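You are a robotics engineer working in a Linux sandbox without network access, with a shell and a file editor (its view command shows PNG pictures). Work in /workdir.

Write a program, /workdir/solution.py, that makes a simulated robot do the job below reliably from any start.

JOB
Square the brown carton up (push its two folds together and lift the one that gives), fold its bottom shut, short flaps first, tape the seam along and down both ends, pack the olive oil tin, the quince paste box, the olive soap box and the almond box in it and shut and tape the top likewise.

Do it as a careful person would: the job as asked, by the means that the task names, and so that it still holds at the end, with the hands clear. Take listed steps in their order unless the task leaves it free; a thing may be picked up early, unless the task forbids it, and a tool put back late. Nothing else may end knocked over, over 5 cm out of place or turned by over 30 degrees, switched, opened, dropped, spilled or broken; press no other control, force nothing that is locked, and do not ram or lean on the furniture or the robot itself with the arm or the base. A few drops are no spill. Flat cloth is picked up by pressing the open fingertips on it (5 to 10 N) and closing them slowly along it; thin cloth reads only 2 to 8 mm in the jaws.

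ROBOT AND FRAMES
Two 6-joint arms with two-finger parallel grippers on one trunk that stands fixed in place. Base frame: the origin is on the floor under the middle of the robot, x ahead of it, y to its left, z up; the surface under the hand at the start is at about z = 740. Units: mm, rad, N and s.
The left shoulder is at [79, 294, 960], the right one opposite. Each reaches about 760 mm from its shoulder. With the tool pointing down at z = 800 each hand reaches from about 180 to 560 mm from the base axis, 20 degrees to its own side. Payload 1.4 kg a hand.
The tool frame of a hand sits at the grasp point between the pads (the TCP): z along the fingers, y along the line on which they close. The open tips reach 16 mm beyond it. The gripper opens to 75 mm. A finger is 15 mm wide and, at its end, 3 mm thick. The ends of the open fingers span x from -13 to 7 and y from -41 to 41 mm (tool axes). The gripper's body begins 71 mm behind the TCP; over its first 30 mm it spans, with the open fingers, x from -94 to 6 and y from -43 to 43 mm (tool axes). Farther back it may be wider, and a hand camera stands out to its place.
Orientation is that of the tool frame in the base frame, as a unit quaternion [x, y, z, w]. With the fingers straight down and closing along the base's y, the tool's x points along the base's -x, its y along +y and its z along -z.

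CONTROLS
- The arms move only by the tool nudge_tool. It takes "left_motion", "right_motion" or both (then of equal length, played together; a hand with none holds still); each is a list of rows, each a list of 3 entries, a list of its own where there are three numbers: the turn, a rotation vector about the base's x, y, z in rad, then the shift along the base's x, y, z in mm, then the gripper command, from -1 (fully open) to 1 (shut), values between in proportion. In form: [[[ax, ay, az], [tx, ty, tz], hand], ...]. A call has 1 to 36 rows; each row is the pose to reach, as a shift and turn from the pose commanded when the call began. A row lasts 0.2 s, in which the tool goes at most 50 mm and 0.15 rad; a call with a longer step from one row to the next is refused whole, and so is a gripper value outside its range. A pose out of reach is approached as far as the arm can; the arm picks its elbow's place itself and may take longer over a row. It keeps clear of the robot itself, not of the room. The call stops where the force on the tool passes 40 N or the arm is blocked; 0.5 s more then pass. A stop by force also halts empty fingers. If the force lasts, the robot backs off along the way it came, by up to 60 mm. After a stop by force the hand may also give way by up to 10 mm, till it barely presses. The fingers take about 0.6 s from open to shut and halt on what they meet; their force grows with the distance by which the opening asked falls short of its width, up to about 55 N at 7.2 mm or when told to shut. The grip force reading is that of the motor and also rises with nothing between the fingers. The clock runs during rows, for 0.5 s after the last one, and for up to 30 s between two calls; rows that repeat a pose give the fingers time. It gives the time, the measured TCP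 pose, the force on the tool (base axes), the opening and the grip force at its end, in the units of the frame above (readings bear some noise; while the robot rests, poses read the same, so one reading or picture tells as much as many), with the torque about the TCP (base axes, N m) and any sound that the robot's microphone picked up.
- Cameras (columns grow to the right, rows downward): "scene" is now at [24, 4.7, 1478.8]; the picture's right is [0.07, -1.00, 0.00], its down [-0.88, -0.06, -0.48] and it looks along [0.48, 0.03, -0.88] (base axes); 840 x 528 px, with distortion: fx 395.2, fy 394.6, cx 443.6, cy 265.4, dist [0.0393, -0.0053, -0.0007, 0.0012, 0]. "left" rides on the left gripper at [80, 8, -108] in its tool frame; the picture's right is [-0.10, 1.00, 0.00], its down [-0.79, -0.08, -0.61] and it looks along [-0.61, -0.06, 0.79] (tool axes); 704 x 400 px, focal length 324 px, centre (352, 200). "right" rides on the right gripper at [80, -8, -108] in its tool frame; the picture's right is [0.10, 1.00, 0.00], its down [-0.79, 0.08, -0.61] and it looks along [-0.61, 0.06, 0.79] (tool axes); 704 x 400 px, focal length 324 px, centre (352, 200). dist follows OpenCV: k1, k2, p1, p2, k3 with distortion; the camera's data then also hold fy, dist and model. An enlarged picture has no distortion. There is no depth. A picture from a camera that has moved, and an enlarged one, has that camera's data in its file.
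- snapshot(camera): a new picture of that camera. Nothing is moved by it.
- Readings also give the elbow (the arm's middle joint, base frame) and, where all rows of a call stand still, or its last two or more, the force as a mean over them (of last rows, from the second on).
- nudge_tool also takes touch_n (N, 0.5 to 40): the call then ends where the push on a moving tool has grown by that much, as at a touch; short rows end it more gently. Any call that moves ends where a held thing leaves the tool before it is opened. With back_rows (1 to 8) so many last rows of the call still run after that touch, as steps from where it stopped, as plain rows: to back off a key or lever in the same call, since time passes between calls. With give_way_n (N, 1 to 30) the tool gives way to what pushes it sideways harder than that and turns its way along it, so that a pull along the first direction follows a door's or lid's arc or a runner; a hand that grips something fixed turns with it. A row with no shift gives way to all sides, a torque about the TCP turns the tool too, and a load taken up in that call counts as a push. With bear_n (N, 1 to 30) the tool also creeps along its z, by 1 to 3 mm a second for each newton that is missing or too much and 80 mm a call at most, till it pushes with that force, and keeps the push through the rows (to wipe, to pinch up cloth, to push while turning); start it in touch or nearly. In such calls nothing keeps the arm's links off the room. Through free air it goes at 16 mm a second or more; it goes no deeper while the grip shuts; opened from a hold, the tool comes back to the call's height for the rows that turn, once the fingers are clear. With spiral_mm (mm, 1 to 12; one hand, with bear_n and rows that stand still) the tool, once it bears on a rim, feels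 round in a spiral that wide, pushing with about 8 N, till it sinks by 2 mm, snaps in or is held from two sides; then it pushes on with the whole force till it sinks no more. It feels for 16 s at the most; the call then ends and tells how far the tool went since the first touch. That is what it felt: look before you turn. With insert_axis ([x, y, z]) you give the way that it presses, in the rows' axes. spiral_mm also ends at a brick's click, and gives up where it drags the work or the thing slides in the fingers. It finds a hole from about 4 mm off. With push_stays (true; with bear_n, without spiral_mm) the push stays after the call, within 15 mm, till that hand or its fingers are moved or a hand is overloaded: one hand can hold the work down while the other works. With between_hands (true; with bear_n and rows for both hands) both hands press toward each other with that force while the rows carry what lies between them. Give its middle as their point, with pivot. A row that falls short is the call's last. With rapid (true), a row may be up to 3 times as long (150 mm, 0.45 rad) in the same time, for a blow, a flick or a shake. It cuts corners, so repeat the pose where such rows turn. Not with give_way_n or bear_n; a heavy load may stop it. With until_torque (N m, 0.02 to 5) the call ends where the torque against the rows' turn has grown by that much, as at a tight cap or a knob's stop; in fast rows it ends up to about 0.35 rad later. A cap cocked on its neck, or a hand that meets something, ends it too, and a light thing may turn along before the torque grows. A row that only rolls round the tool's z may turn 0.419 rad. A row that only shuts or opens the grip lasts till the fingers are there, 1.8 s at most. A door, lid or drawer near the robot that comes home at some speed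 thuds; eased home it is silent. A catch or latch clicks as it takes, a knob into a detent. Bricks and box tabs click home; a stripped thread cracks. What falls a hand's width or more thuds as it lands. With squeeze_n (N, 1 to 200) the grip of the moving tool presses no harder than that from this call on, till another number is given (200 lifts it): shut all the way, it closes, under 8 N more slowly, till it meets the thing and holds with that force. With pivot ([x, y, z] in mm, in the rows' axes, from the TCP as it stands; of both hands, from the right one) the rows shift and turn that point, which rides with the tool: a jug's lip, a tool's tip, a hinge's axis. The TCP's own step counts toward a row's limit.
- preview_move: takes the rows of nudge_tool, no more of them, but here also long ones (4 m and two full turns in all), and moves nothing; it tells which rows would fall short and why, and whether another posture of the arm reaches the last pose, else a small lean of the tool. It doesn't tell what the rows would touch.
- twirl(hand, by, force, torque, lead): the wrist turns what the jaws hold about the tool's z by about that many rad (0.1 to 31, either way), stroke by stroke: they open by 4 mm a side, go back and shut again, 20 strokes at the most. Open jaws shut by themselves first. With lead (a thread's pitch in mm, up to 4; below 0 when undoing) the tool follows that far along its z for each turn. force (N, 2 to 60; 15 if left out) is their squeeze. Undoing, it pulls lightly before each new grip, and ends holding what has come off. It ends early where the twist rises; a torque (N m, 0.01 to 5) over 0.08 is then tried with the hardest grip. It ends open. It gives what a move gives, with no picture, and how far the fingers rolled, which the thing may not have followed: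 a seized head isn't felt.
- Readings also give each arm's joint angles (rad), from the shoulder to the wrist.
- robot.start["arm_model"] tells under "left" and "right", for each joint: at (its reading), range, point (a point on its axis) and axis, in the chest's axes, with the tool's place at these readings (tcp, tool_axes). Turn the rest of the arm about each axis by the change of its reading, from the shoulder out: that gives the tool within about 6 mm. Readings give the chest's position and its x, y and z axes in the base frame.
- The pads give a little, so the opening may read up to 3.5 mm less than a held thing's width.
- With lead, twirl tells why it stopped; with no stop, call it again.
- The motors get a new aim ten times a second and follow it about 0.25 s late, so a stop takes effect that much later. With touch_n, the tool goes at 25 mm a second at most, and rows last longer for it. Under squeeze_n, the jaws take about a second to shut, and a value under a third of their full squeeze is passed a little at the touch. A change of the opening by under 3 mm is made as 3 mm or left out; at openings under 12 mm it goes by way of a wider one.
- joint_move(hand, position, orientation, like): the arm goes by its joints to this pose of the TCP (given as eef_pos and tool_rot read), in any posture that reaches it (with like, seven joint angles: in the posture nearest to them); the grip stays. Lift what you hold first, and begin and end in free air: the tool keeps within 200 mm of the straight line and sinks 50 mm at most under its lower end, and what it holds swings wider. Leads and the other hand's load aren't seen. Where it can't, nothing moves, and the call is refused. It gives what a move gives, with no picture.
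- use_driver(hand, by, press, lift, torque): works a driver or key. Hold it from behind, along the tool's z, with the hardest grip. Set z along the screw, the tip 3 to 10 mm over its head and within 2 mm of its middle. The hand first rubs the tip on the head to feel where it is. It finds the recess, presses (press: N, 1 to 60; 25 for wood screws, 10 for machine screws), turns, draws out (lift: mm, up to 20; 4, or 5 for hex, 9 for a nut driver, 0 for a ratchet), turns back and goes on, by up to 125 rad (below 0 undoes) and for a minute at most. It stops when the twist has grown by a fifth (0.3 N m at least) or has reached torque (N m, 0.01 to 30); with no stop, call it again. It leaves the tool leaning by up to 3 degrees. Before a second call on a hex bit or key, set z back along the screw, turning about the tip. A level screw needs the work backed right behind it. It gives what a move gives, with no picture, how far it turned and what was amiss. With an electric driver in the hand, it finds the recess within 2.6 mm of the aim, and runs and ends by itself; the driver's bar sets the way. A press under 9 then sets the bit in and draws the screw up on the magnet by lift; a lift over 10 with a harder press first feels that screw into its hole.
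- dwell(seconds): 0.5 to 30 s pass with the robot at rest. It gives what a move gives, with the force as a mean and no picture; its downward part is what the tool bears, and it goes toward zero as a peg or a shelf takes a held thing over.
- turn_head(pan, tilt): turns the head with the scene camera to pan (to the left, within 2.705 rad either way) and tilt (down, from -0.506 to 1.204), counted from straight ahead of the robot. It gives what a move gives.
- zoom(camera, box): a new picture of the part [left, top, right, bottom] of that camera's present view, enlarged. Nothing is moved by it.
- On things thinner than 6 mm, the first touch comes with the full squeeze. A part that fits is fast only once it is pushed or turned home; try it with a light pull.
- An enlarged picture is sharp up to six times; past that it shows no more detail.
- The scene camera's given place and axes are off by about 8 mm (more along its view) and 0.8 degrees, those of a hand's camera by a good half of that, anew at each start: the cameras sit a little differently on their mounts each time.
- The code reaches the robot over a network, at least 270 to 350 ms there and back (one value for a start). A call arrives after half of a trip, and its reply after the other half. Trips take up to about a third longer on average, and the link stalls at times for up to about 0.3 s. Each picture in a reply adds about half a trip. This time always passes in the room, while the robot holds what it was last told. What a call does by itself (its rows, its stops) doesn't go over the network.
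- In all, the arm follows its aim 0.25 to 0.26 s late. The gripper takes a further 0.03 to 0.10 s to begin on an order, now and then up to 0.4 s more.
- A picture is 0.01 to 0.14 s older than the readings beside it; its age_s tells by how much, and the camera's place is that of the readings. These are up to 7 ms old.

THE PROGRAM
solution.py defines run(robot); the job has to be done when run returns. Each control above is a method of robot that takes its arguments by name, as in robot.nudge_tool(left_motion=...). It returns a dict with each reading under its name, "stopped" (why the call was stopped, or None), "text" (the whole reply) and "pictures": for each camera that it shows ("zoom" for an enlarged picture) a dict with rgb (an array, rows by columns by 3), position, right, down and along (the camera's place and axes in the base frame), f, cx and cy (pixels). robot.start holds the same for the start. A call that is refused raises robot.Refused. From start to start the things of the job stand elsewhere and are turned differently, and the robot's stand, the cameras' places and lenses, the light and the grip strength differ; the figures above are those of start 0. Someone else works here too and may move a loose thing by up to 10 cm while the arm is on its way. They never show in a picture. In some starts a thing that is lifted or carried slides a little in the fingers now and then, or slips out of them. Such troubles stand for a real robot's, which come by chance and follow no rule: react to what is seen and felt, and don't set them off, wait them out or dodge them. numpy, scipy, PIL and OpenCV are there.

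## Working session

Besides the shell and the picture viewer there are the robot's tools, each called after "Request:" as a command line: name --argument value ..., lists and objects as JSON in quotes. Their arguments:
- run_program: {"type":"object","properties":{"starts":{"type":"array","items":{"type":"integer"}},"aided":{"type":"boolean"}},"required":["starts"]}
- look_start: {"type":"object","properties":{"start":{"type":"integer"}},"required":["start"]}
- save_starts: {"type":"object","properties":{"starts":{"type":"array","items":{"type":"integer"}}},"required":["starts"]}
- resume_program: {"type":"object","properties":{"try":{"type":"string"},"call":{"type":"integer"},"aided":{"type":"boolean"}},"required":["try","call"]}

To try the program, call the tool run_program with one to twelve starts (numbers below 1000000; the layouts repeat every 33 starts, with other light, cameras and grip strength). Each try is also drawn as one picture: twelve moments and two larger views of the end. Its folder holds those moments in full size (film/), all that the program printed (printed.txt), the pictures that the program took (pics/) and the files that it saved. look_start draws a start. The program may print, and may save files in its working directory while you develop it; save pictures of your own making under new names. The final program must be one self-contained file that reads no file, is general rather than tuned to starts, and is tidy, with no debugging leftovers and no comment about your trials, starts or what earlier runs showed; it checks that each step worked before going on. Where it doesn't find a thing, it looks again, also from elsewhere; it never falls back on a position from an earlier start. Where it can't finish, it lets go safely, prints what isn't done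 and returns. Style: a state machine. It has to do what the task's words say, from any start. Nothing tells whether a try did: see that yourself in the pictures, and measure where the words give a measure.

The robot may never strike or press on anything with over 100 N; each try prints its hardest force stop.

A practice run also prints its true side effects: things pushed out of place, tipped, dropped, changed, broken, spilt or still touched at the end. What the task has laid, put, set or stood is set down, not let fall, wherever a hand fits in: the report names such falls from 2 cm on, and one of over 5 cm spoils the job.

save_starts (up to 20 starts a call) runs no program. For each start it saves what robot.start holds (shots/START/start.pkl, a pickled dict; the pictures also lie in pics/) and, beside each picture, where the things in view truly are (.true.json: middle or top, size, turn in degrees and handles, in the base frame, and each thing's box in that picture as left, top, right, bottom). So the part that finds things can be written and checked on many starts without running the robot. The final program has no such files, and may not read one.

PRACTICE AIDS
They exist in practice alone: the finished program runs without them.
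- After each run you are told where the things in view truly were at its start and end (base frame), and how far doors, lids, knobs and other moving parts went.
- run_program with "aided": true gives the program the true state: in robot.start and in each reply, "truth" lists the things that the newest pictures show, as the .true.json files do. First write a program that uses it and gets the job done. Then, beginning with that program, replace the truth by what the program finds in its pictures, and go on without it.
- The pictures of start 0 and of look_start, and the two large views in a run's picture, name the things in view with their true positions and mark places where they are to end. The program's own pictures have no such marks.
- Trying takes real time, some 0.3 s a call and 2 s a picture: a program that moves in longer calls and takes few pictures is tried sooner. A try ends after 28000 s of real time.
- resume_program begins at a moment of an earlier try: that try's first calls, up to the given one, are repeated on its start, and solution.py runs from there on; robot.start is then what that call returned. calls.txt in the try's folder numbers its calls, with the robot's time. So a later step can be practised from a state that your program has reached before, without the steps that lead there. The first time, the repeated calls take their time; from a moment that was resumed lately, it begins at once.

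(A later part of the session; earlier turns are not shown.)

```bash
cd /workdir; ls; ls dev; wc -l dev/*.py; cat mk.sh; cat dev/lib.py
```

```text
__pycache__
cm
dev
lg
m.png
mk.sh
montage.py
pics
pm
runs
shots
solution.py
start0
camerr.py
dry.py
e1.py
e2.py
e3.py
e4.py
g.py
head.py
kin.py
lib.py
many.py
reach1.py
sim.py
t1.py
t2.py
vis.py
x.py
   21 dev/camerr.py
   26 dev/dry.py
   38 dev/e1.py
    4 dev/e2.py
   16 dev/e3.py
   12 dev/e4.py
   31 dev/g.py
   38 dev/head.py
   66 dev/kin.py
  100 dev/lib.py
   20 dev/many.py
   20 dev/reach1.py
  158 dev/sim.py
    7 dev/t1.py
   18 dev/t2.py
   25 dev/vis.py
  191 dev/x.py
  791 total
#!/bin/bash
# usage: mk.sh parts...   builds solution.py for experiments
cd /workdir
( sed '/^if __name__/,$d' dev/kin.py; for f in "$@"; do cat dev/$f.py; done ) > solution.py
python3 -m py_compile solution.py
np.set_printoptions(suppress=True,precision=1,linewidth=170)
TABLE=740.0
OPEN,SHUT=-1.0,1.0
def A(*v): return np.array(v,float)
def unit(v): v=np.asarray(v,float); return v/np.linalg.norm(v)
def rot(axis,a): return Ro.from_rotvec(unit(axis)*a).as_matrix()
def rvec(R): return Ro.from_matrix(R).as_rotvec()
def opening(mm): return float(np.clip(1-2*mm/75.0,-1,1))
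class Bot:
    def __init__(s,robot):
        s.robot=robot; s.r=robot.start; s.p={}; s.R={}; s.g={}
        for h in SIDE:
            s.sync(h); s.g[h]=opening(s.r[h+'_grip_width'])
            if s.r[h+'_grip_force']>5: s.g[h]=SHUT
    def pos(s,h): return A(*s.r[h+'_eef_pos'])
    def ori(s,h): return Ro.from_quat(s.r[h+'_tool_rot']).as_matrix()
    def force(s,h): return A(*s.r.get(h+'_mean force',s.r[h+'_contact_force']))
    def width(s,h): return s.r[h+'_grip_width']
    def joints(s,h): return np.delete(s.r[h+'_joint angles'],2)
    def sync(s,h): s.p[h]=s.pos(h); s.R[h]=s.ori(h)
    def jump(s,h,p,R):
        s.r=s.robot.joint_move(hand=h,position=[float(v) for v in p],orientation=quat(R))
        s.p[h]=A(*p); s.R[h]=R
        if s.r['stopped']: s.sync(h); print('jump stopped',s.r['stopped'])
    def move(s,speed=150,turn=0.6,hold=0,**kw):
        """left=/right= lists of (p,R,grip) waypoints"""
        paths={h:kw.pop(h) for h in SIDE if h in kw}
        paths={h:([w] if isinstance(w,tuple) else w) for h,w in paths.items()}
        cur={h:(s.p[h],s.R[h],s.g[h]) for h in paths}; rows={h:[] for h in paths}
        for k in range(max(len(w) for w in paths.values())):
            nxt={};n=1
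            for h,w in paths.items():
                t=tuple(w[min(k,len(w)-1)])+(None,None)
                nxt[h]=tuple(cur[h][i] if t[i] is None else t[i] for i in range(3))
                n=max(n,np.linalg.norm(nxt[h][0]-cur[h][0])/min(speed*0.2,49),np.linalg.norm(rvec(nxt[h][1]@cur[h][1].T))/min(turn*0.2,0.147))
            n=int(np.ceil(n-1e-6))
            for h in paths:
                v=rvec(nxt[h][1]@cur[h][1].T)
                for i in range(1,n+1):
                    rows[h].append((cur[h][0]+(nxt[h][0]-cur[h][0])*i/n,Ro.from_rotvec(v*i/n).as_matrix()@cur[h][1],nxt[h][2]))
            cur=nxt
        for h in rows: rows[h]+=[rows[h][-1]]*hold
        for h in rows:
            m=min(ik(h,w[0],w[1])[1] for w in rows[h])
            if m<0.02: print('!! reach',h,round(m,2),rows[h][-1][0])
        n=len(next(iter(rows.values())))
        for i in range(0,n,36):
            args={h+'_motion':[[rvec(R@s.R[h].T).tolist(),(p-s.p[h]).tolist(),float(g)] for p,R,g in w[i:i+36]] for h,w in rows.items()}
            s.r=s.robot.nudge_tool(**args,**kw)
            for h,w in rows.items(): s.p[h],s.R[h],s.g[h]=w[i:i+36][-1]
            extra=[l for l in s.r['text'].split('\n') if not l.startswith(('stops so','t:','left_','right_','chest','head pan','left joints','right joints'))]
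            if extra: print('  >>',[e[:60] if 'reach' not in e else e for e in extra])
            if 'out of reach' in s.r['text']: raise SystemExit('reach')
            if s.r['stopped']:
                for h in rows: s.sync(h)
                return s.r['stopped']
    def show(s,tag,*hs):
        for h in hs or SIDE:
            print(f"{tag} t{s.r['t']:.0f} {h[0]} p{s.pos(h)} e{s.pos(h)-s.p[h]} a{np.degrees(rvec(s.ori(h)@s.R[h].T))} F{s.force(h)} w{s.width(h)}")
    def snap(s,cam='scene'):
        r=s.robot.snapshot(camera=cam); s.last_t=r.get('t',s.r['t']); s.truth={t['name']:t for t in r.get('truth',[])} if isinstance(r.get('truth'),list) else {t['name']:t for t in r.get('truth',{}).get('things',[])}
        return r['pictures'][cam]
    def carton(s,tag=''):
        o=[]
        for n,t in s.truth.items():
            if n=='brown carton': o.insert(0,f"c{t['centre']} y{t['yaw']} t{t['tilt']}")
            elif 'now' in t: o.append(''.join(w[0] for w in n.split()[2:])+f"={t['now']:.0f}")
        print('   ',tag,' '.join(o))
def tip(p,R,d=16): return np.asarray(p,float)-R[:,2]*d
def jac(hand,q):
    p,R,_=fk(hand,q); J=np.zeros((6,6))
    for i in range(6):
        d=np.zeros(6); d[i]=1e-5
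        p2,R2,_=fk(hand,q+d); J[:3,i]=(p2-p)/1e-2; J[3:,i]=rvec(R2@R.T)/1e-5
    return J
def lagrec(b):
    with open('lag.jsonl','a') as f:
        for h in SIDE:
            q=ik(h,b.p[h],b.R[h])[0]
            if q is not None: f.write(json.dumps([h,q.tolist(),b.joints(h).tolist(),b.force(h).tolist(),b.r[h+'_torque']])+'\n')
STIFF=np.array([80,80,80,10,10,10.])
def press(hand,p,R,F,at=None):
    """commanded pose that makes the tool at (p,R) push with F at the point `at` (default: the fingertips)"""
    q,m=ik(hand,p,R)
    assert q is not None,(hand,p,R)
    arm=(R[:,2]*14 if at is None else np.asarray(at)-p)/1000
    F=np.asarray(F,float)
    return fk(hand,q+jac(hand,q).T@np.r_[F,np.cross(arm,F)]/STIFF)[:2]
import pickle, glob
class Counted:
    """dev only: counts calls and stores the commanded pose so that a resumed try knows it"""
    def __init__(s,robot): s._r=robot; s.start=robot.start; s.Refused=robot.Refused
    def __getattr__(s,n): return getattr(s._r,n)
def mark(b,tag):
    print('MARK',tag,'t',b.last_t)
    pickle.dump((b.p,b.R,b.g,getattr(b,'mem',{})),open(f'mark_{b.last_t:.1f}.pkl','wb'))
def restore(b):
    fs=[f for d in np.arange(2.0,-0.01,-0.1) for f in sorted(glob.glob(f"../*/mark_{b.r['t']-d:.1f}.pkl"))]
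    if fs: b.p,b.R,b.g,b.mem=pickle.load(open(fs[-1],'rb')); print('restored',fs[-1])
    else: b.mem={}
```

```bash
cd /workdir; cat dev/x.py; cat dev/g.py; cat dev/e2.py; cat dev/head.py
```

```text
Z=A(0,0,1);X=A(1,0,0);Y=A(0,1,0)
def T(b,n): return b.truth['brown carton'+(' '+n if n else '')]
def clampR(hand,pitch,beta=1.0,Yw=np.eye(3)):
    n=A(0,-SIDE[hand],0); d=A(np.cos(pitch),0,-np.sin(pitch))
    return Yw@frame(n*np.sin(beta)+d*np.cos(beta),x=n)
def jpath(b,hand,p,R,g=None,n=8):
    q0=ik(hand,b.p[hand],b.R[hand])[0]; q1,m=ik(hand,p,R)
    if m<0.02: print('!! jpath',hand,m)
    return [fk(hand,q0+(q1-q0)*t)[:2]+(g,) for t in np.linspace(0,1,n+1)[1:]]
def square(b,overs=(142,)):
    tl,tr,F=0.7,0.0,24
    b.snap(); c=A(*T(b,'')['centre']); a=np.radians(T(b,'')['yaw']); u=A(np.cos(a),np.sin(a),0)
    Yw=Rz(a+np.pi/2)
    RL=Yw@Rx(-tl)@DOWN; RR=Yw@Rx(tr)@DOWN
    pl=c-u*125; pr=c+u*275; pl[2]=pr[2]=770
    b.move(left=[(tip(pl,RL)+Z*50,RL,SHUT),(tip(pl,RL),)],right=[(tip(pr,RR)+Z*50,RR,SHUT),(tip(pr,RR),)],hold=1)
    for h in SIDE:
        b.move(**{h:(b.p[h]-[0,0,45],)},speed=20,touch_n=5); b.show('touch',h)
    L0,R0=b.p['left']+u*14,b.p['right']-u*14
    b.move(left=press('left',L0,RL,u*3+[0,0,-3]),right=press('right',R0,RR,-u*3+[0,0,-1]),speed=40,hold=1)
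    b.move(left=press('left',L0,RL,u*F+[0,0,-3]),right=press('right',R0,RR,-u*F),speed=60,hold=1); b.show('push')
    b.move(right=press('right',R0+[0,0,35],RR,-u*F+[0,0,2]),speed=30,hold=1); b.show('lift')
    b.snap(); b.carton()
    c=A(*T(b,'')['centre']); H=c+u*110+[0,0,2]
    def at(deg,k=1,off=0):
        th=np.radians(deg); R=Yw@Rx(-np.interp(deg,[60,120],[0,0.5]))@Ry(-np.interp(deg,[30,100],[0,0.55]))@DOWN
        e=u*np.cos(th)+Z*np.sin(th); t=-u*np.sin(th)+Z*np.cos(th)
        p=H+e*152+R[:,2]*np.interp(deg,[20,90],[10,16])-R[:,1]*(8+off)
        F=-e*np.interp(deg,[20,50,90,115,140],[10,5,3,5,3])+t*np.interp(deg,[90,115],[1.5,2.5])
        return press('right',tip(p,R),R,F*k)
    RL2=Yw@Rx(-1.1)@DOWN; Lt=L0+RL[:,2]*16
    b.move(left=press('left',L0,RL,u*10+[0,0,-3]),right=at(22),speed=60)
    b.move(left=press('left',L0,RL,u*5+[0,0,-3]),right=[at(d) for d in (30,40,50)],speed=60)
    b.move(left=press('left',tip(Lt,RL2),RL2,u*2+[0,0,-3]),right=[at(d) for d in (60,70,80,90)],speed=80)
    b.move(right=[at(d) for d in (100,110,122)],speed=80)
    b.move(left=[(b.p['left']-u*20+Z*15,),(b.p['left']-u*170+Z*80,)])
    b.move(right=[at(d) for d in np.linspace(122,overs[0],5)],speed=60,hold=2); b.snap(); b.carton('over'); b.show('over','right')
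    b.move(right=[at(d,0) for d in np.linspace(overs[0],70,7)[1:]]+[at(70,0,30)],speed=80,hold=2); b.snap(); b.carton('free')
def turn(b,c,yaw,z1,F=6):
    """c: middle of the walls; lifts and turns near side up; z1: height of middle afterwards"""
    Yw=Rz(yaw); p0,p1=np.radians(25),np.radians(115)
    def pose(h,pitch,cc,gap,F):
        R=clampR(h,pitch,1.0,Yw); n=Yw@A(0,-SIDE[h],0)
        return press(h,tip(cc-n*(113+gap),R,17),R,n*F)+(OPEN,)
    b.move(**{h:jpath(b,h,*pose(h,p0,c+Z*60,50,0)) for h in SIDE})
    b.move(**{h:pose(h,p0,c,15,0) for h in SIDE},hold=1); b.show('beside'); b.snap(); b.carton()
    b.move(**{h:pose(h,p0,c,0,F) for h in SIDE},speed=40,hold=1); b.show('clamp'); b.snap(); b.carton()
    up=A(c[0],c[1],TABLE+165)
    b.move(**{h:[pose(h,p0,up,0,F)]+[pose(h,p,up,0,F) for p in np.linspace(p0,p1,7)[1:4]] for h in SIDE},speed=80,turn=0.4); b.snap(); b.carton('mid')
    b.move(**{h:[pose(h,p,up,0,F) for p in np.linspace(p0,p1,7)[4:]] for h in SIDE},speed=80,turn=0.4,hold=1); b.show('turned'); b.snap(); b.carton('turned')
    dn=A(c[0],c[1],z1)
    b.move(**{h:pose(h,p1,dn,0,F) for h in SIDE},speed=40,hold=1); b.show('down'); b.snap(); b.carton('down')
    b.move(**{h:[pose(h,p1,dn,0,0),pose(h,p1,dn,40,0)] for h in SIDE},speed=60,hold=1); b.snap(); b.carton('free')
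def Rp(p): return Ry(-(np.pi/2-np.radians(p)))@DOWN
def stand(b,c,yaw,cf,sq=8):
    """c: middle of the lying sleeve; cf: middle (x,y) of the standing one"""
    Yw=Rz(yaw); c=A(c[0],c[1],TABLE)
    def near(h,back,up): 
        R=Yw@Rp(20); return tip(c+Yw@A(-92-back,111.5*SIDE[h],64+up),R),R
    b.move(**{h:jpath(b,h,*near(h,42,110),opening(45)) for h in SIDE})
    b.move(**{h:[near(h,40,10),near(h,0,0)] for h in SIDE},speed=100,hold=1); b.show('at')
    b.move(**{h:(None,None,SHUT) for h in SIDE},hold=3,squeeze_n=sq); b.show('shut'); b.snap(); b.carton('shut')
    P0=c+Yw@A(120,0,0); P1=A(cf[0]-77,cf[1],TABLE)
    def pose(h,rho,pitch,lift=0):
        t=min(rho/55,1); W=Rz(yaw*(1-t)); R=W@Rp(pitch)
        g=P0+(P1-P0)*t+W@Ry(np.radians(rho))@A(-215,111.5*SIDE[h],68)+Z*lift
        return tip(g,R),R
    b.move(**{h:[pose(h,r,20+r,np.interp(r,[0,10,45,55],[5,15,15,-2])) for r in np.linspace(0,55,8)] for h in SIDE},speed=100,turn=0.4,hold=1); b.show('55'); b.snap(); b.carton('55')
    for h in SIDE:
        b.move(**{h:[(None,None,opening(20))]*3+[pose(h,55,38,-2),(None,None,SHUT)]},hold=4); b.show('regrip',h)
    b.snap(); b.carton('regripped')
    b.move(**{h:[pose(h,r,r-17,-2) for r in np.linspace(55,90,5)] for h in SIDE},speed=80,hold=1); b.show('90'); b.snap(); b.carton('90')
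    b.move(**{h:(None,None,opening(45)) for h in SIDE},hold=3,squeeze_n=200)
    b.move(**{h:(b.p[h]+[-15,0,50],Rp(65)) for h in SIDE},speed=80,hold=1); b.snap(); b.carton('free')
def finger(h,t,least=0.0,margin=0.2):
    """the most upright tool that reaches t with its tips"""
    d=A(t[0]-60,t[1]-300*SIDE[h],0); d=unit(d)
    for tilt in np.arange(least,1.2,0.05):
        R=rot(np.cross(d,Z),tilt)@Rz(np.arctan2(d[1],d[0]))@DOWN
        if ik(h,tip(t,R),R)[1]>margin: break
    return tip(t,R),R
def drag(b,c,yaw,c1,yaw1,F=5):
    def pts(t):
        m=c+(c1-c)*t; a=yaw+(yaw1-yaw)*t; u=A(np.cos(a),np.sin(a),0)
        return {'left':m-u*60,'right':m+u*180}
    def pose(h,t,z,F):
        q=pts(t)[h]; p,R=finger(h,A(q[0],q[1],z),0.3); return press(h,p,R,-Z*F)+(SHUT,)
    b.move(**{h:jpath(b,h,*pose(h,0,830,0)) for h in SIDE})
    b.move(**{h:pose(h,0,750,F) for h in SIDE},speed=80,hold=1); b.show('on')
    b.move(**{h:[pose(h,t,750,F) for t in np.linspace(0,1,6)[1:]] for h in SIDE},speed=80,hold=1); b.show('dragged')
    b.move(**{h:pose(h,1,850,0) for h in SIDE},speed=100); b.snap(); b.carton('dragged')
def park(b,name,to):
    t=b.truth[name]; c=A(*t['centre']); a=(t['yaw']+90)%180-90; R=Rz(np.radians(a))@DOWN
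    b.move(left=[(c+Z*100,R,OPEN),(c+Z*10,)],hold=1)
    b.move(left=(None,None,SHUT),hold=4,squeeze_n=20)
    d=A(to[0],to[1],c[2])
    b.move(left=[(c+Z*65,),(d+Z*65,),(d+Z*8,)],hold=1)
    b.move(left=(None,None,OPEN),hold=3,squeeze_n=200); b.move(left=(b.p['left']+Z*100,))
def mid(b):
    """middle of the standing carton and its yaw from the truth"""
    f,k=A(*T(b,'')['centre']),A(*T(b,'back wall')['centre'])
    return (f+k)/2,np.radians(T(b,'')['yaw']+90)
def sideR(h,beta,lean=0.0):
    """tool pointing inward and down, camera outward, fingers closing along x"""
    return Ry(-lean)@frame(A(0,-SIDE[h]*np.sin(beta),-np.cos(beta)),x=Y*SIDE[h])
def carton_tools(c,yaw,zh):
    Yw=Rz(yaw); O=A(c[0],c[1],zh)
    def put(h,p,R,F=(0,0,0),w=0,which=0):
        """the near (-1) or far (1) fingertip, or their middle, at p (carton axes)"""
        R=Yw@R; p=O+Yw@np.asarray(p,float); s=np.sign(R[:,1]@Yw@X)
        t=p-R[:,1]*s*which*(w/2+1.5)
        return press(h,tip(t,R),R,Yw@np.asarray(F,float),p)+(opening(w),)
    return put
def arc(hinge,n,deg,r,off=0):
    a=np.radians(deg); out=Z*np.sin(a)-n*np.cos(a)
    return hinge+(Z*np.cos(a)+n*np.sin(a))*r+out*(4+off),out
def shorts(b,c,yaw,zh,over=130):
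    put=carton_tools(c,yaw,zh)
    def pose(h,deg,F=0,off=0,r=58):
        n=-Y*SIDE[h]; p,out=arc(-n*112-Z*3.5,n,deg,r,off)
        return put(h,p,sideR(h,np.interp(deg,[0,45,90,135],[0.9,0.75,0.55,0.45]),np.interp(deg,[0,90],[0.35,0.12])),-out*F)
    b.move(**{h:[(b.p[h]+[0,SIDE[h]*50,10],)] for h in SIDE})
    b.move(**{h:jpath(b,h,*pose(h,0,0,30)) for h in SIDE},hold=1)
    b.move(**{h:[pose(h,d,np.interp(d,[0,40],[2,4])) for d in np.linspace(0,over,10)] for h in SIDE},speed=80,hold=12); b.snap(); b.carton('over')
    b.move(**{h:[pose(h,d) for d in np.linspace(over,90,4)]+[pose(h,90,0,50,20)] for h in SIDE},speed=100,hold=1); b.snap(); b.carton('free')
def crease(b,c,yaw,zh):
    put=carton_tools(c,yaw,zh); B=0.88
    def fork(h,x,z,lean,w,F=0,back=0,which=-1,y=80):
        R=sideR(h,B,lean); return put(h,A(x,y*SIDE[h],z)-R[:,2]*back,R,-Z*F,w,which)
    b.move(**{h:[fork(h,45,5,0.3,75,0,75)] for h in SIDE},hold=1)
    b.move(**{h:[fork(h,45,5,0.3,75)]+[fork(h,np.interp(t,[0,0.25],[50,63]),np.interp(t,[0.5,1],[-10,-4]),np.interp(t,[0,0.6,1],[0.3,0.85,1.2]),np.interp(t,[0,0.25,0.75],[75,62,10]),2) for t in np.linspace(0,1,16)] for h in SIDE},speed=80,hold=2); b.snap(); b.carton('pinch'); b.show('pinch')
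def longs(b,c,yaw,zh,ys=78):
    put=carton_tools(c,yaw,zh); B=0.88
    def grip(h,deg,r,beta,w,F=0,back=0):
        R=sideR(h,beta,np.radians(deg+2)); p,out=arc(A(77,ys*SIDE[h],0),-X,deg,r,-4); return put(h,p-R[:,2]*back,R,-Z*F,w)
    b.move(right=grip('right',59,10,B,0),hold=3,squeeze_n=12)
    b.move(left=[grip('left',59,10,B,18),grip('left',59,20,1.25,18),grip('left',59,46,1.25,18)],speed=60)
    b.move(left=(None,None,SHUT),hold=4,squeeze_n=12); b.snap(); b.carton('shallow'); b.show('shallow')
    b.move(right=[grip('right',59,12,B,24)]*2+[grip('right',56,20,1.1,30,0,10),grip('right',56,25,1.1,36,0,80)],speed=80,squeeze_n=200); b.snap(); b.carton('out')
    b.move(left=[grip('left',d,46,1.25,0,F) for d,F in ((62,3),(67,4),(72,5))],speed=60,hold=1); b.snap(); b.carton('72'); b.show('72','left')
    def far(deg,lean,w,F=0,beta=B):
        p,out=arc(A(77,ys,0),-X,deg,46); return put('left',p,sideR('left',beta,lean),-Z*F,w,1)
    b.move(left=[far(np.interp(t,[0,0.5,1],[72,74,90]),np.interp(t,[0,0.5,1],[1.25,0.4,-0.12]),np.interp(t,[0,0.45],[8,46]),np.interp(t,[0,0.5,1],[6,7,11]),np.interp(t,[0.3,0.8],[1.25,B])) for t in np.linspace(0,1,15)],speed=80,hold=1,squeeze_n=200); b.snap(); b.carton('far'); b.show('far','left')
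    b.move(left=[far(90,-0.12,w,11) for w in np.linspace(40,0,6)])
    def near(deg,F=0,off=0,y=ys-60,r=54):
        p,out=arc(A(-77,y,0),X,deg,r,off); return put('right',p,sideR('right',B,np.interp(deg,[0,90],[0.7,0.25])),-out*F)
    b.move(right=[near(0,0,35,-170),near(0,0,25)],speed=140)
    b.move(right=[near(d,np.interp(d,[0,40],[2,4])) for d in np.linspace(0,45,4)],speed=80,hold=1); b.snap(); b.carton('45')
    b.move(right=[near(d,np.interp(d,[45,90],[4,8])) for d in np.linspace(45,90,4)],speed=80,hold=1); b.snap(); b.carton('90'); b.show('90')
    hold=put('left',A(0,ys,4),sideR('left',B),-Z*14,60)
    b.move(left=[far(90,-0.12,w,11) for w in np.linspace(10,60,6)]+[hold],speed=80,hold=1)
    b.move(right=[near(90,0,15),near(90,0,70,-150)],speed=100,hold=1); b.snap(); b.carton('held'); b.show('held','left')
def opposed(b,c,yaw,zh,Fs=(2,5),degs=np.linspace(0,90,10),ys=22,r=56):
    put=carton_tools(c,yaw,zh)
    def pose(h,deg,F=0,off=0,y=ys):
        s=SIDE[h]; p,out=arc(A(77*s,y*s,0),-X*s,deg,r,off)
        lean=-s*np.interp(deg,[0,90],[0.4,0.15])
        if h=='right': return put(h,p,Rp(np.interp(deg,[0,90],[35,55])),-out*F,30)
        return put(h,p,sideR(h,0.85,lean),-out*F)
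    return pose
def swing(b,c,yaw,c1,yaw1,zh,h='left'):
    def pose(t,w,back=0):
        put=carton_tools(A(*c[:2])+(A(*c1[:2])-A(*c[:2]))*t,yaw+(yaw1-yaw)*t,zh); R=sideR(h,0.85)
        return put(h,A(-77,0,45)-R[:,2]*back,R,w=w)
    b.move(**{h:jpath(b,h,*pose(0,50,70))+[pose(0,50)]},hold=1)
    b.move(**{h:pose(0,0)},hold=4,squeeze_n=15)
    b.move(**{h:[pose(t,0) for t in np.linspace(0,1,6)[1:]]},speed=80,turn=0.4,hold=1)
    b.move(**{h:[pose(1,40)]*3+[pose(1,40,70)]},squeeze_n=200); b.snap(); b.carton('swung'); b.want=(c1,yaw1)
def shut(b,c,yaw,zh,B=1.25):
    put=carton_tools(c,yaw,zh); I=np.interp
    def fork(x,z,lean,w,F=0,back=0,y=80,beta=B):
        R=sideR('left',beta,lean); return put('left',A(x,y,z)-R[:,2]*back,R,-Z*F,w,-1)
    def rfork(x,z,lean,w,F=0,back=0,y=82):
        R=Rz(-I(lean,[0.1,0.7],[0.15,0.4]))@sideR('right',1.15,-lean); return put('right',A(-x,-y,z)-R[:,2]*back,R,-Z*F,w,1)
    def prod(x,y,z,F=0,lean=0.0): return put('right',A(x,y,z),sideR('right',0.8,lean),-Z*F)
    b.move(left=jpath(b,'left',*fork(42,40,0.2,75,0,60)),right=jpath(b,'right',*rfork(42,40,0.2,75,0,60)))
    b.move(left=[fork(42,30,0.2,75),fork(42,-4,0.2,75,3)],right=[rfork(42,30,0.2,75),rfork(42,-4,0.2,75,3)],speed=60,hold=1); b.snap(); b.carton('pin'); b.show('pin')
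    ts=np.linspace(0,1,16)[1:]
    b.move(left=[fork(I(t,[0,0.25],[42,58]),I(t,[0.4,1],[-4,8]),I(t,[0,0.5,1],[0.2,0.6,1.1]),I(t,[0,0.25,0.8],[75,55,6]),I(t,[0.5,1],[3,1])) for t in ts]+[(None,None,SHUT)],
           right=[rfork(I(t,[0,0.25],[42,60]),-4,I(t,[0,0.6],[0.2,0.7]),I(t,[0,0.25,0.7],[75,55,14]),3) for t in ts],speed=80,hold=3,squeeze_n=25); b.snap(); b.carton('60'); b.show('60')
    b.move(right=[rfork(58,0,0.6,30)]*2+[rfork(52,8,0.4,50,0,15),rfork(50,15,0.3,55,0,70)],speed=80)
    def near(deg,F=0,off=0,y=-10,r=56):
        p,out=arc(A(-77,y,0),X,deg,r,off); return put('right',p,sideR('right',0.88,I(deg,[20,90],[0.65,0.25])),-out*F)
    b.move(right=[near(10,0,35,-165),near(15,0,20)],speed=140); b.snap(); b.carton('round')
    b.move(right=[near(d,I(d,[20,75,90],[1,4,12])) for d in np.linspace(20,90,8)],speed=80,hold=1); b.snap(); b.carton('near'); b.show('near')
    b.move(left=[fork(56,8,1.0,14)]*2+[fork(54,14,0.7,30,0,15),fork(50,20,0.6,45,0,70)],speed=80,squeeze_n=200); b.snap(); b.carton('out')
    def far(deg,F=0,off=0,r=50,back=0):
        p,out=arc(A(77,70,0),-X,deg,r,off); R=sideR('left',1.0); return put('left',p-R[:,2]*back,R,-out*F,55,1)
    b.move(left=[far(25,0,12,back=70),far(25,0,12)],speed=120)
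    b.move(left=[far(d,I(d,[30,90],[0,6])) for d in np.linspace(30,90,6)]+[put('left',A(0,70,4),sideR('left',1.0),-Z*16,55)],speed=80,hold=1); b.snap(); b.carton('far'); b.show('far')
    b.move(right=[near(90,0,10),prod(-20,-150,90)],hold=1); b.snap(); b.carton('held'); b.show('held')
TAU=np.radians(15); GH=188.
GP=A(GH,38,3); GR=frame([-np.sin(TAU),0,np.cos(TAU)],y=[0,-1,0])
def gunR(psi,al):
    t=A(np.cos(psi),np.sin(psi),0); al=np.radians(al); h=t*np.cos(al)+Z*np.sin(al); m=-t*np.sin(al)+Z*np.cos(al)
    return np.array([h,m,np.cross(h,m)]).T
def lying(yaw):
    h=-A(np.cos(yaw),np.sin(yaw),0); m=A(-np.sin(yaw),np.cos(yaw),0)
    return np.array([h,m,np.cross(h,m)]).T
def load(hand,p,R,loads):
    """commanded pose for the tool at (p,R) pushing with forces at points"""
    q,m=ik(hand,p,R); assert q is not None,(hand,p,R)
    w=sum(np.r_[np.asarray(F,float),np.cross((np.asarray(at)-p)/1000,F)] for F,at in loads)
    return fk(hand,q+jac(hand,q).T@w/STIFF)[:2]
GW=3.0
def gunpose(roller,G,F=(0,0,0),w=1):
    return load('right',roller+G@GP,G@GR,[(F,roller),(Z*GW*w,roller+G@A(130,45,0))])
def roller_now(b):
    G=b.ori('right')@GR.T; return b.pos('right')-G@GP,G
def gshow(b,tag):
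    r,G=roller_now(b); print(f"{tag} t{b.r['t']:.0f} roller{r} al{np.degrees(np.arctan2(G[2,0],G[2,1])):.1f} k{G[:,2]*100} F{b.force('right')} T{A(*b.r['right_torque'])*10} w{b.width('right')}")
def gun_pick(b,c,yaw):
    L=lying(yaw); roller=A(c[0],c[1],769)-L@A(141,51,0); p=roller+L@GP
    for d in np.arange(0,0.6,0.02):
        R=Rz(d)@L@GR
        if min(ik('right',p+Z*z,R)[1] for z in (0,100))>0.05: break
    print('misalign',d,ik('right',p,R))
    b.move(right=jpath(b,'right',p+Z*100,R,OPEN,10),turn=0.73)
    b.move(right=(p,),speed=100,hold=1); b.show('at','right'); b.snap('right')
    b.move(right=(None,None,SHUT),hold=4,squeeze_n=200); b.show('shut','right'); b.snap('right')
    b.move(right=(p+Z*150,),speed=100,hold=2); b.show('up','right'); gshow(b,'up'); b.snap(); b.snap('right')
    b.mem['gun']=(p,R)
def run(robot):
    b=Bot(robot); restore(b)
    c,yaw=A(448.5,-44),-0.035
    shut(b,c,yaw,916.5); mark(b,'shut')
import json, os, time
def proj(p,X):
    d=np.array(X,float)-np.array(p['position'])
    z=d@np.array(p['along'])
    return p['cx']+p['f']*(d@np.array(p['right']))/z, p['cy']+p['f']*(d@np.array(p['down']))/z
def zoomat(robot,cam,p,X,w):
    u,v=proj(p,X)
    H,W=p['rgb'].shape[:2]
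    h=w*H/W
    u=min(max(u,w/2),W-w/2); v=min(max(v,h/2),H-h/2)
    return robot.zoom(camera=cam,box=[int(u-w/2),int(v-h/2),int(u+w/2),int(v+h/2)])
def quat(R): return [float(v) for v in Ro.from_matrix(R).as_quat()]
def jm(robot,hand,p,R):
    print('jm',hand,p,ik(hand,p,R))
    return robot.joint_move(hand=hand,position=[float(v) for v in p],orientation=quat(R))
def camrot(hand):
    s=SIDE[hand]
    a=np.array([-0.61,-0.06*s,0.79]);a/=np.linalg.norm(a)
    r=np.array([-0.10*s,1.0,0.0]);r-=a*(r@a);r/=np.linalg.norm(r)
    return np.array([r,np.cross(a,r),a]).T, np.array([80,8*s,-108.])
def viewpose(hand,eye,target,zmin=830):
    """tool pose with the camera at eye looking at target (target in upper part of the picture)"""
    C,t=camrot(hand)
    eye=np.array(eye,float);a=np.array(target,float)-eye;a/=np.linalg.norm(a)
    best=None
    for roll in np.arange(0,6.28,0.1):
      for off in [0.15,0.3]:
        F=frame(a,x=[0.3,0.2,0.9])@Rz(roll)@Rx(-off)
        R=F@C.T;p=eye-R@t
        q,m=ik(hand,p,R)
        if q is None: continue
        pts=[p+R@v for v in ([0,41,16],[0,-41,16],[-94,43,-71],[-94,-43,-71],[100,0,-110],[-80,0,-200])]
        if min(v[2] for v in pts)<zmin: continue
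        if best is None or m>best[0]: best=(m,p,R)
    return best
import builtins
def print(*a):
    with open('log.txt','a') as f: builtins.print(*a,file=f)
```

View /workdir/start0/pics/000_scene.png

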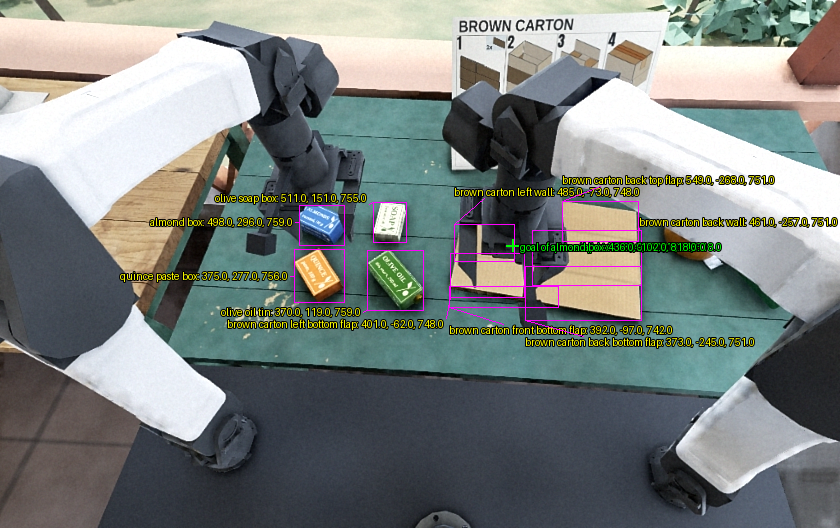

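```bash
cd /workdir; ls runs/047_start24; sed -n '/^def shut/,/^def run/p' runs/047_start24/solution.py; cat runs/047_start24/log.txt | cut -c1-200; tail -22 runs/047_start24/calls.txt | cut -c1-120
```

```text
calls.txt
film
film.png
log.txt
mark_162.1.pkl
pics
printed.txt
solution.py
def shut(b,c,yaw,zh,B=1.25):
    put=carton_tools(c,yaw,zh); I=np.interp
    def fork(x,z,lean,w,F=0,back=0,y=80,beta=B):
        R=sideR('left',beta,lean); return put('left',A(x,y,z)-R[:,2]*back,R,-Z*F,w,-1)
    def prod(x,y,z,F=0,lean=0.0): return put('right',A(x,y,z),sideR('right',0.8,lean),-Z*F)
    b.move(left=jpath(b,'left',*fork(45,40,0.2,75,0,60)),right=prod(-15,-58,45))
    b.move(left=[fork(45,30,0.2,75),fork(45,-4,0.2,75,3)],right=[prod(-15,-58,25),prod(-15,-58,-16,3)],speed=60,hold=1); b.snap(); b.carton('pin'); b.show('pin')
    b.move(left=[fork(I(t,[0,0.25],[45,58]),I(t,[0.4,1],[-4,8]),I(t,[0,0.5,1],[0.2,0.6,1.1]),I(t,[0,0.25,0.8],[75,55,6]),I(t,[0.5,1],[3,1])) for t in np.linspace(0,1,16)[1:]]+[(None,None,SHUT)],speed=80,hold=3,squeeze_n=25); b.snap(); b.carton('60'); b.show('60')
    def near(deg,F=0,off=0,y=-10,r=56):
        p,out=arc(A(-77,y,0),X,deg,r,off); return put('right',p,sideR('right',0.88,I(deg,[0,90],[0.6,0.15])),-out*F)
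    b.move(right=[prod(-15,-70,50),prod(-30,-165,70),near(0,0,35,-165),near(0,0,25)],speed=140); b.snap(); b.carton('round')
    b.move(right=[near(d,I(d,[0,75,90],[1,4,14])) for d in np.linspace(0,90,10)],speed=80,hold=1); b.snap(); b.carton('near'); b.show('near')
    b.move(left=[fork(56,8,1.0,14)]*2+[fork(54,14,0.7,30,0,15),fork(50,20,0.6,45,0,70)],speed=80,squeeze_n=200); b.snap(); b.carton('out')
    def far(deg,F=0,off=0,r=50,back=0):
        p,out=arc(A(77,70,0),-X,deg,r,off); R=sideR('left',1.0); return put('left',p-R[:,2]*back,R,-out*F,55,1)
    b.move(left=[far(25,0,12,back=70),far(25,0,12)],speed=120)
    b.move(left=[far(d,I(d,[30,90],[0,6])) for d in np.linspace(30,90,6)]+[put('left',A(0,70,4),sideR('left',1.0),-Z*16,55)],speed=80,hold=1); b.snap(); b.carton('far'); b.show('far')
    b.move(right=[near(90,0,10),prod(-20,-150,90)],hold=1); b.snap(); b.carton('held'); b.show('held')
TAU=np.radians(15); GH=188.
GP=A(GH,38,3); GR=frame([-np.sin(TAU),0,np.cos(TAU)],y=[0,-1,0])
def gunR(psi,al):
    t=A(np.cos(psi),np.sin(psi),0); al=np.radians(al); h=t*np.cos(al)+Z*np.sin(al); m=-t*np.sin(al)+Z*np.cos(al)
    return np.array([h,m,np.cross(h,m)]).T
def lying(yaw):
    h=-A(np.cos(yaw),np.sin(yaw),0); m=A(-np.sin(yaw),np.cos(yaw),0)
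    return np.array([h,m,np.cross(h,m)]).T
def load(hand,p,R,loads):
    """commanded pose for the tool at (p,R) pushing with forces at points"""
    q,m=ik(hand,p,R); assert q is not None,(hand,p,R)
    w=sum(np.r_[np.asarray(F,float),np.cross((np.asarray(at)-p)/1000,F)] for F,at in loads)
    return fk(hand,q+jac(hand,q).T@w/STIFF)[:2]
GW=3.0
def gunpose(roller,G,F=(0,0,0),w=1):
    return load('right',roller+G@GP,G@GR,[(F,roller),(Z*GW*w,roller+G@A(130,45,0))])
def roller_now(b):
    G=b.ori('right')@GR.T; return b.pos('right')-G@GP,G
def gshow(b,tag):
    r,G=roller_now(b); print(f"{tag} t{b.r['t']:.0f} roller{r} al{np.degrees(np.arctan2(G[2,0],G[2,1])):.1f} k{G[:,2]*100} F{b.force('right')} T{A(*b.r['right_torque'])*10} w{b.width('right')}")
def gun_pick(b,c,yaw):
    L=lying(yaw); roller=A(c[0],c[1],769)-L@A(141,51,0); p=roller+L@GP
    for d in np.arange(0,0.6,0.02):
        R=Rz(d)@L@GR
        if min(ik('right',p+Z*z,R)[1] for z in (0,100))>0.05: break
    print('misalign',d,ik('right',p,R))
    b.move(right=jpath(b,'right',p+Z*100,R,OPEN,10),turn=0.73)
    b.move(right=(p,),speed=100,hold=1); b.show('at','right'); b.snap('right')
    b.move(right=(None,None,SHUT),hold=4,squeeze_n=200); b.show('shut','right'); b.snap('right')
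    b.move(right=(p+Z*150,),speed=100,hold=2); b.show('up','right'); gshow(b,'up'); b.snap(); b.snap('right')
    b.mem['gun']=(p,R)
def run(robot):
restored ../033_start24/mark_126.1.pkl
    pin c[381.0, -26.0, 866.0] y-96.0 t90 rbf=105 rw=88 lbf=95 lw=88 bbf=0 fbf=0 bw=92 rtf=0 ltf=0 ftf=0
pin t132 l p[536.8  51.6 931.6] e[ 4.6 -1.1 24.3] a[-1.9 -1.7 -1.3] F[0.  0.9 3.9] w74.9
pin t132 r p[ 435.8 -111.4  921.9] e[10.2  7.2 21.8] a[ 2.9 -2.4  0.4] F[0.2 1.1 3.4] w0.0
    60 c[367.0, -44.0, 866.0] y-90.0 t89 rbf=103 rw=87 lbf=92 bbf=57 lw=87 fbf=0 bw=93 rtf=0 ltf=0 ftf=-0
60 t139 l p[507.9  53.1 931.9] e[2.6 2.9 9.4] a[-0.3  1.  -0.1] F[-1.1  0.8  1.8] w3.3
60 t139 r p[ 434.3 -111.7  921.1] e[ 8.7  6.9 21. ] a[ 2.8 -2.1  0.3] F[-0.3  0.3  2.9] w0.0
    round c[367.0, -44.0, 866.0] y-90.0 t89 fbf=0 lbf=92 lw=87 bbf=57 bw=93 rbf=89 ltf=0 rw=87 btf=-0 ftf=-0
    near c[398.0, -47.0, 866.0] y-83.0 t90 fbf=15 lbf=93 lw=87 rbf=89 bbf=58 bw=93 rw=87 ltf=0 ftf=-3 btf=1 rtf=0
near t148 l p[524.3  65.6 931.6] e[19.  15.4  9.1] a[ 0.9 -0.2  5.5] F[5.1 0.7 1.3] w3.6
near t148 r p[401.1 -65.9 939.7] e[18.1 34.5 72.8] a[10.4 -8.   3.8] F[-8.6  0.2 20.8] w0.0
    out c[410.0, -46.0, 865.0] y-83.0 t90 fbf=13 rbf=88 lbf=86 lw=88 bbf=32 rw=88 ftf=-12 bw=92 ltf=0 rtf=0
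    far c[412.0, -46.0, 865.0] y-84.0 t90 fbf=13 lbf=90 lw=88 rbf=90 bbf=90 rw=88 bw=92 ltf=0 ftf=-13 btf=9
far t159 l p[461.3  45.9 927.3] e[ 42.3 -31.6  74.3] a[-13.  -13.2  -3.2] F[ 0.6 -0.8 14.2] w54.5
far t159 r p[412.8 -64.4 940.8] e[29.8 36.  73.9] a[ 10.7 -10.9   3.9] F[-6.1  0.6 18.6] w0.0
    held c[416.0, -53.0, 866.0] y-81.0 t90 lbf=90 lw=88 bbf=90 fbf=2 bw=92 ltf=0 rbf=90 rw=88 ftf=1 btf=7
held t162 l p[461.8  45.4 927.8] e[ 42.8 -32.1  74.8] a[-13.3 -13.8  -3.8] F[-0.4 -0.1 14.3] w54.8
held t162 r p[ 425.1 -202.9 1024.6] e[2.2 1.8 7. ] a[ 0.7  0.1 -0.1] F[-4.   1.2 -2.4] w0.0
MARK shut t 162.1
46 110.8 s snapshot
47 112.2 s nudge_tool
48 116.6 s nudge_tool
49 122.8 s nudge_tool
50 123.1 s snapshot
51 126.1 s nudge_tool
52 128.9 s nudge_tool
53 132.1 s nudge_tool
54 132.4 s snapshot
55 138.6 s nudge_tool
56 138.9 s snapshot
57 143.6 s nudge_tool
58 143.9 s snapshot
59 148.1 s nudge_tool
60 148.4 s snapshot
61 151.2 s nudge_tool
62 151.7 s snapshot
63 154.4 s nudge_tool
64 158.7 s nudge_tool
65 158.9 s snapshot
66 162.1 s nudge_tool
67 162.4 s snapshot
```

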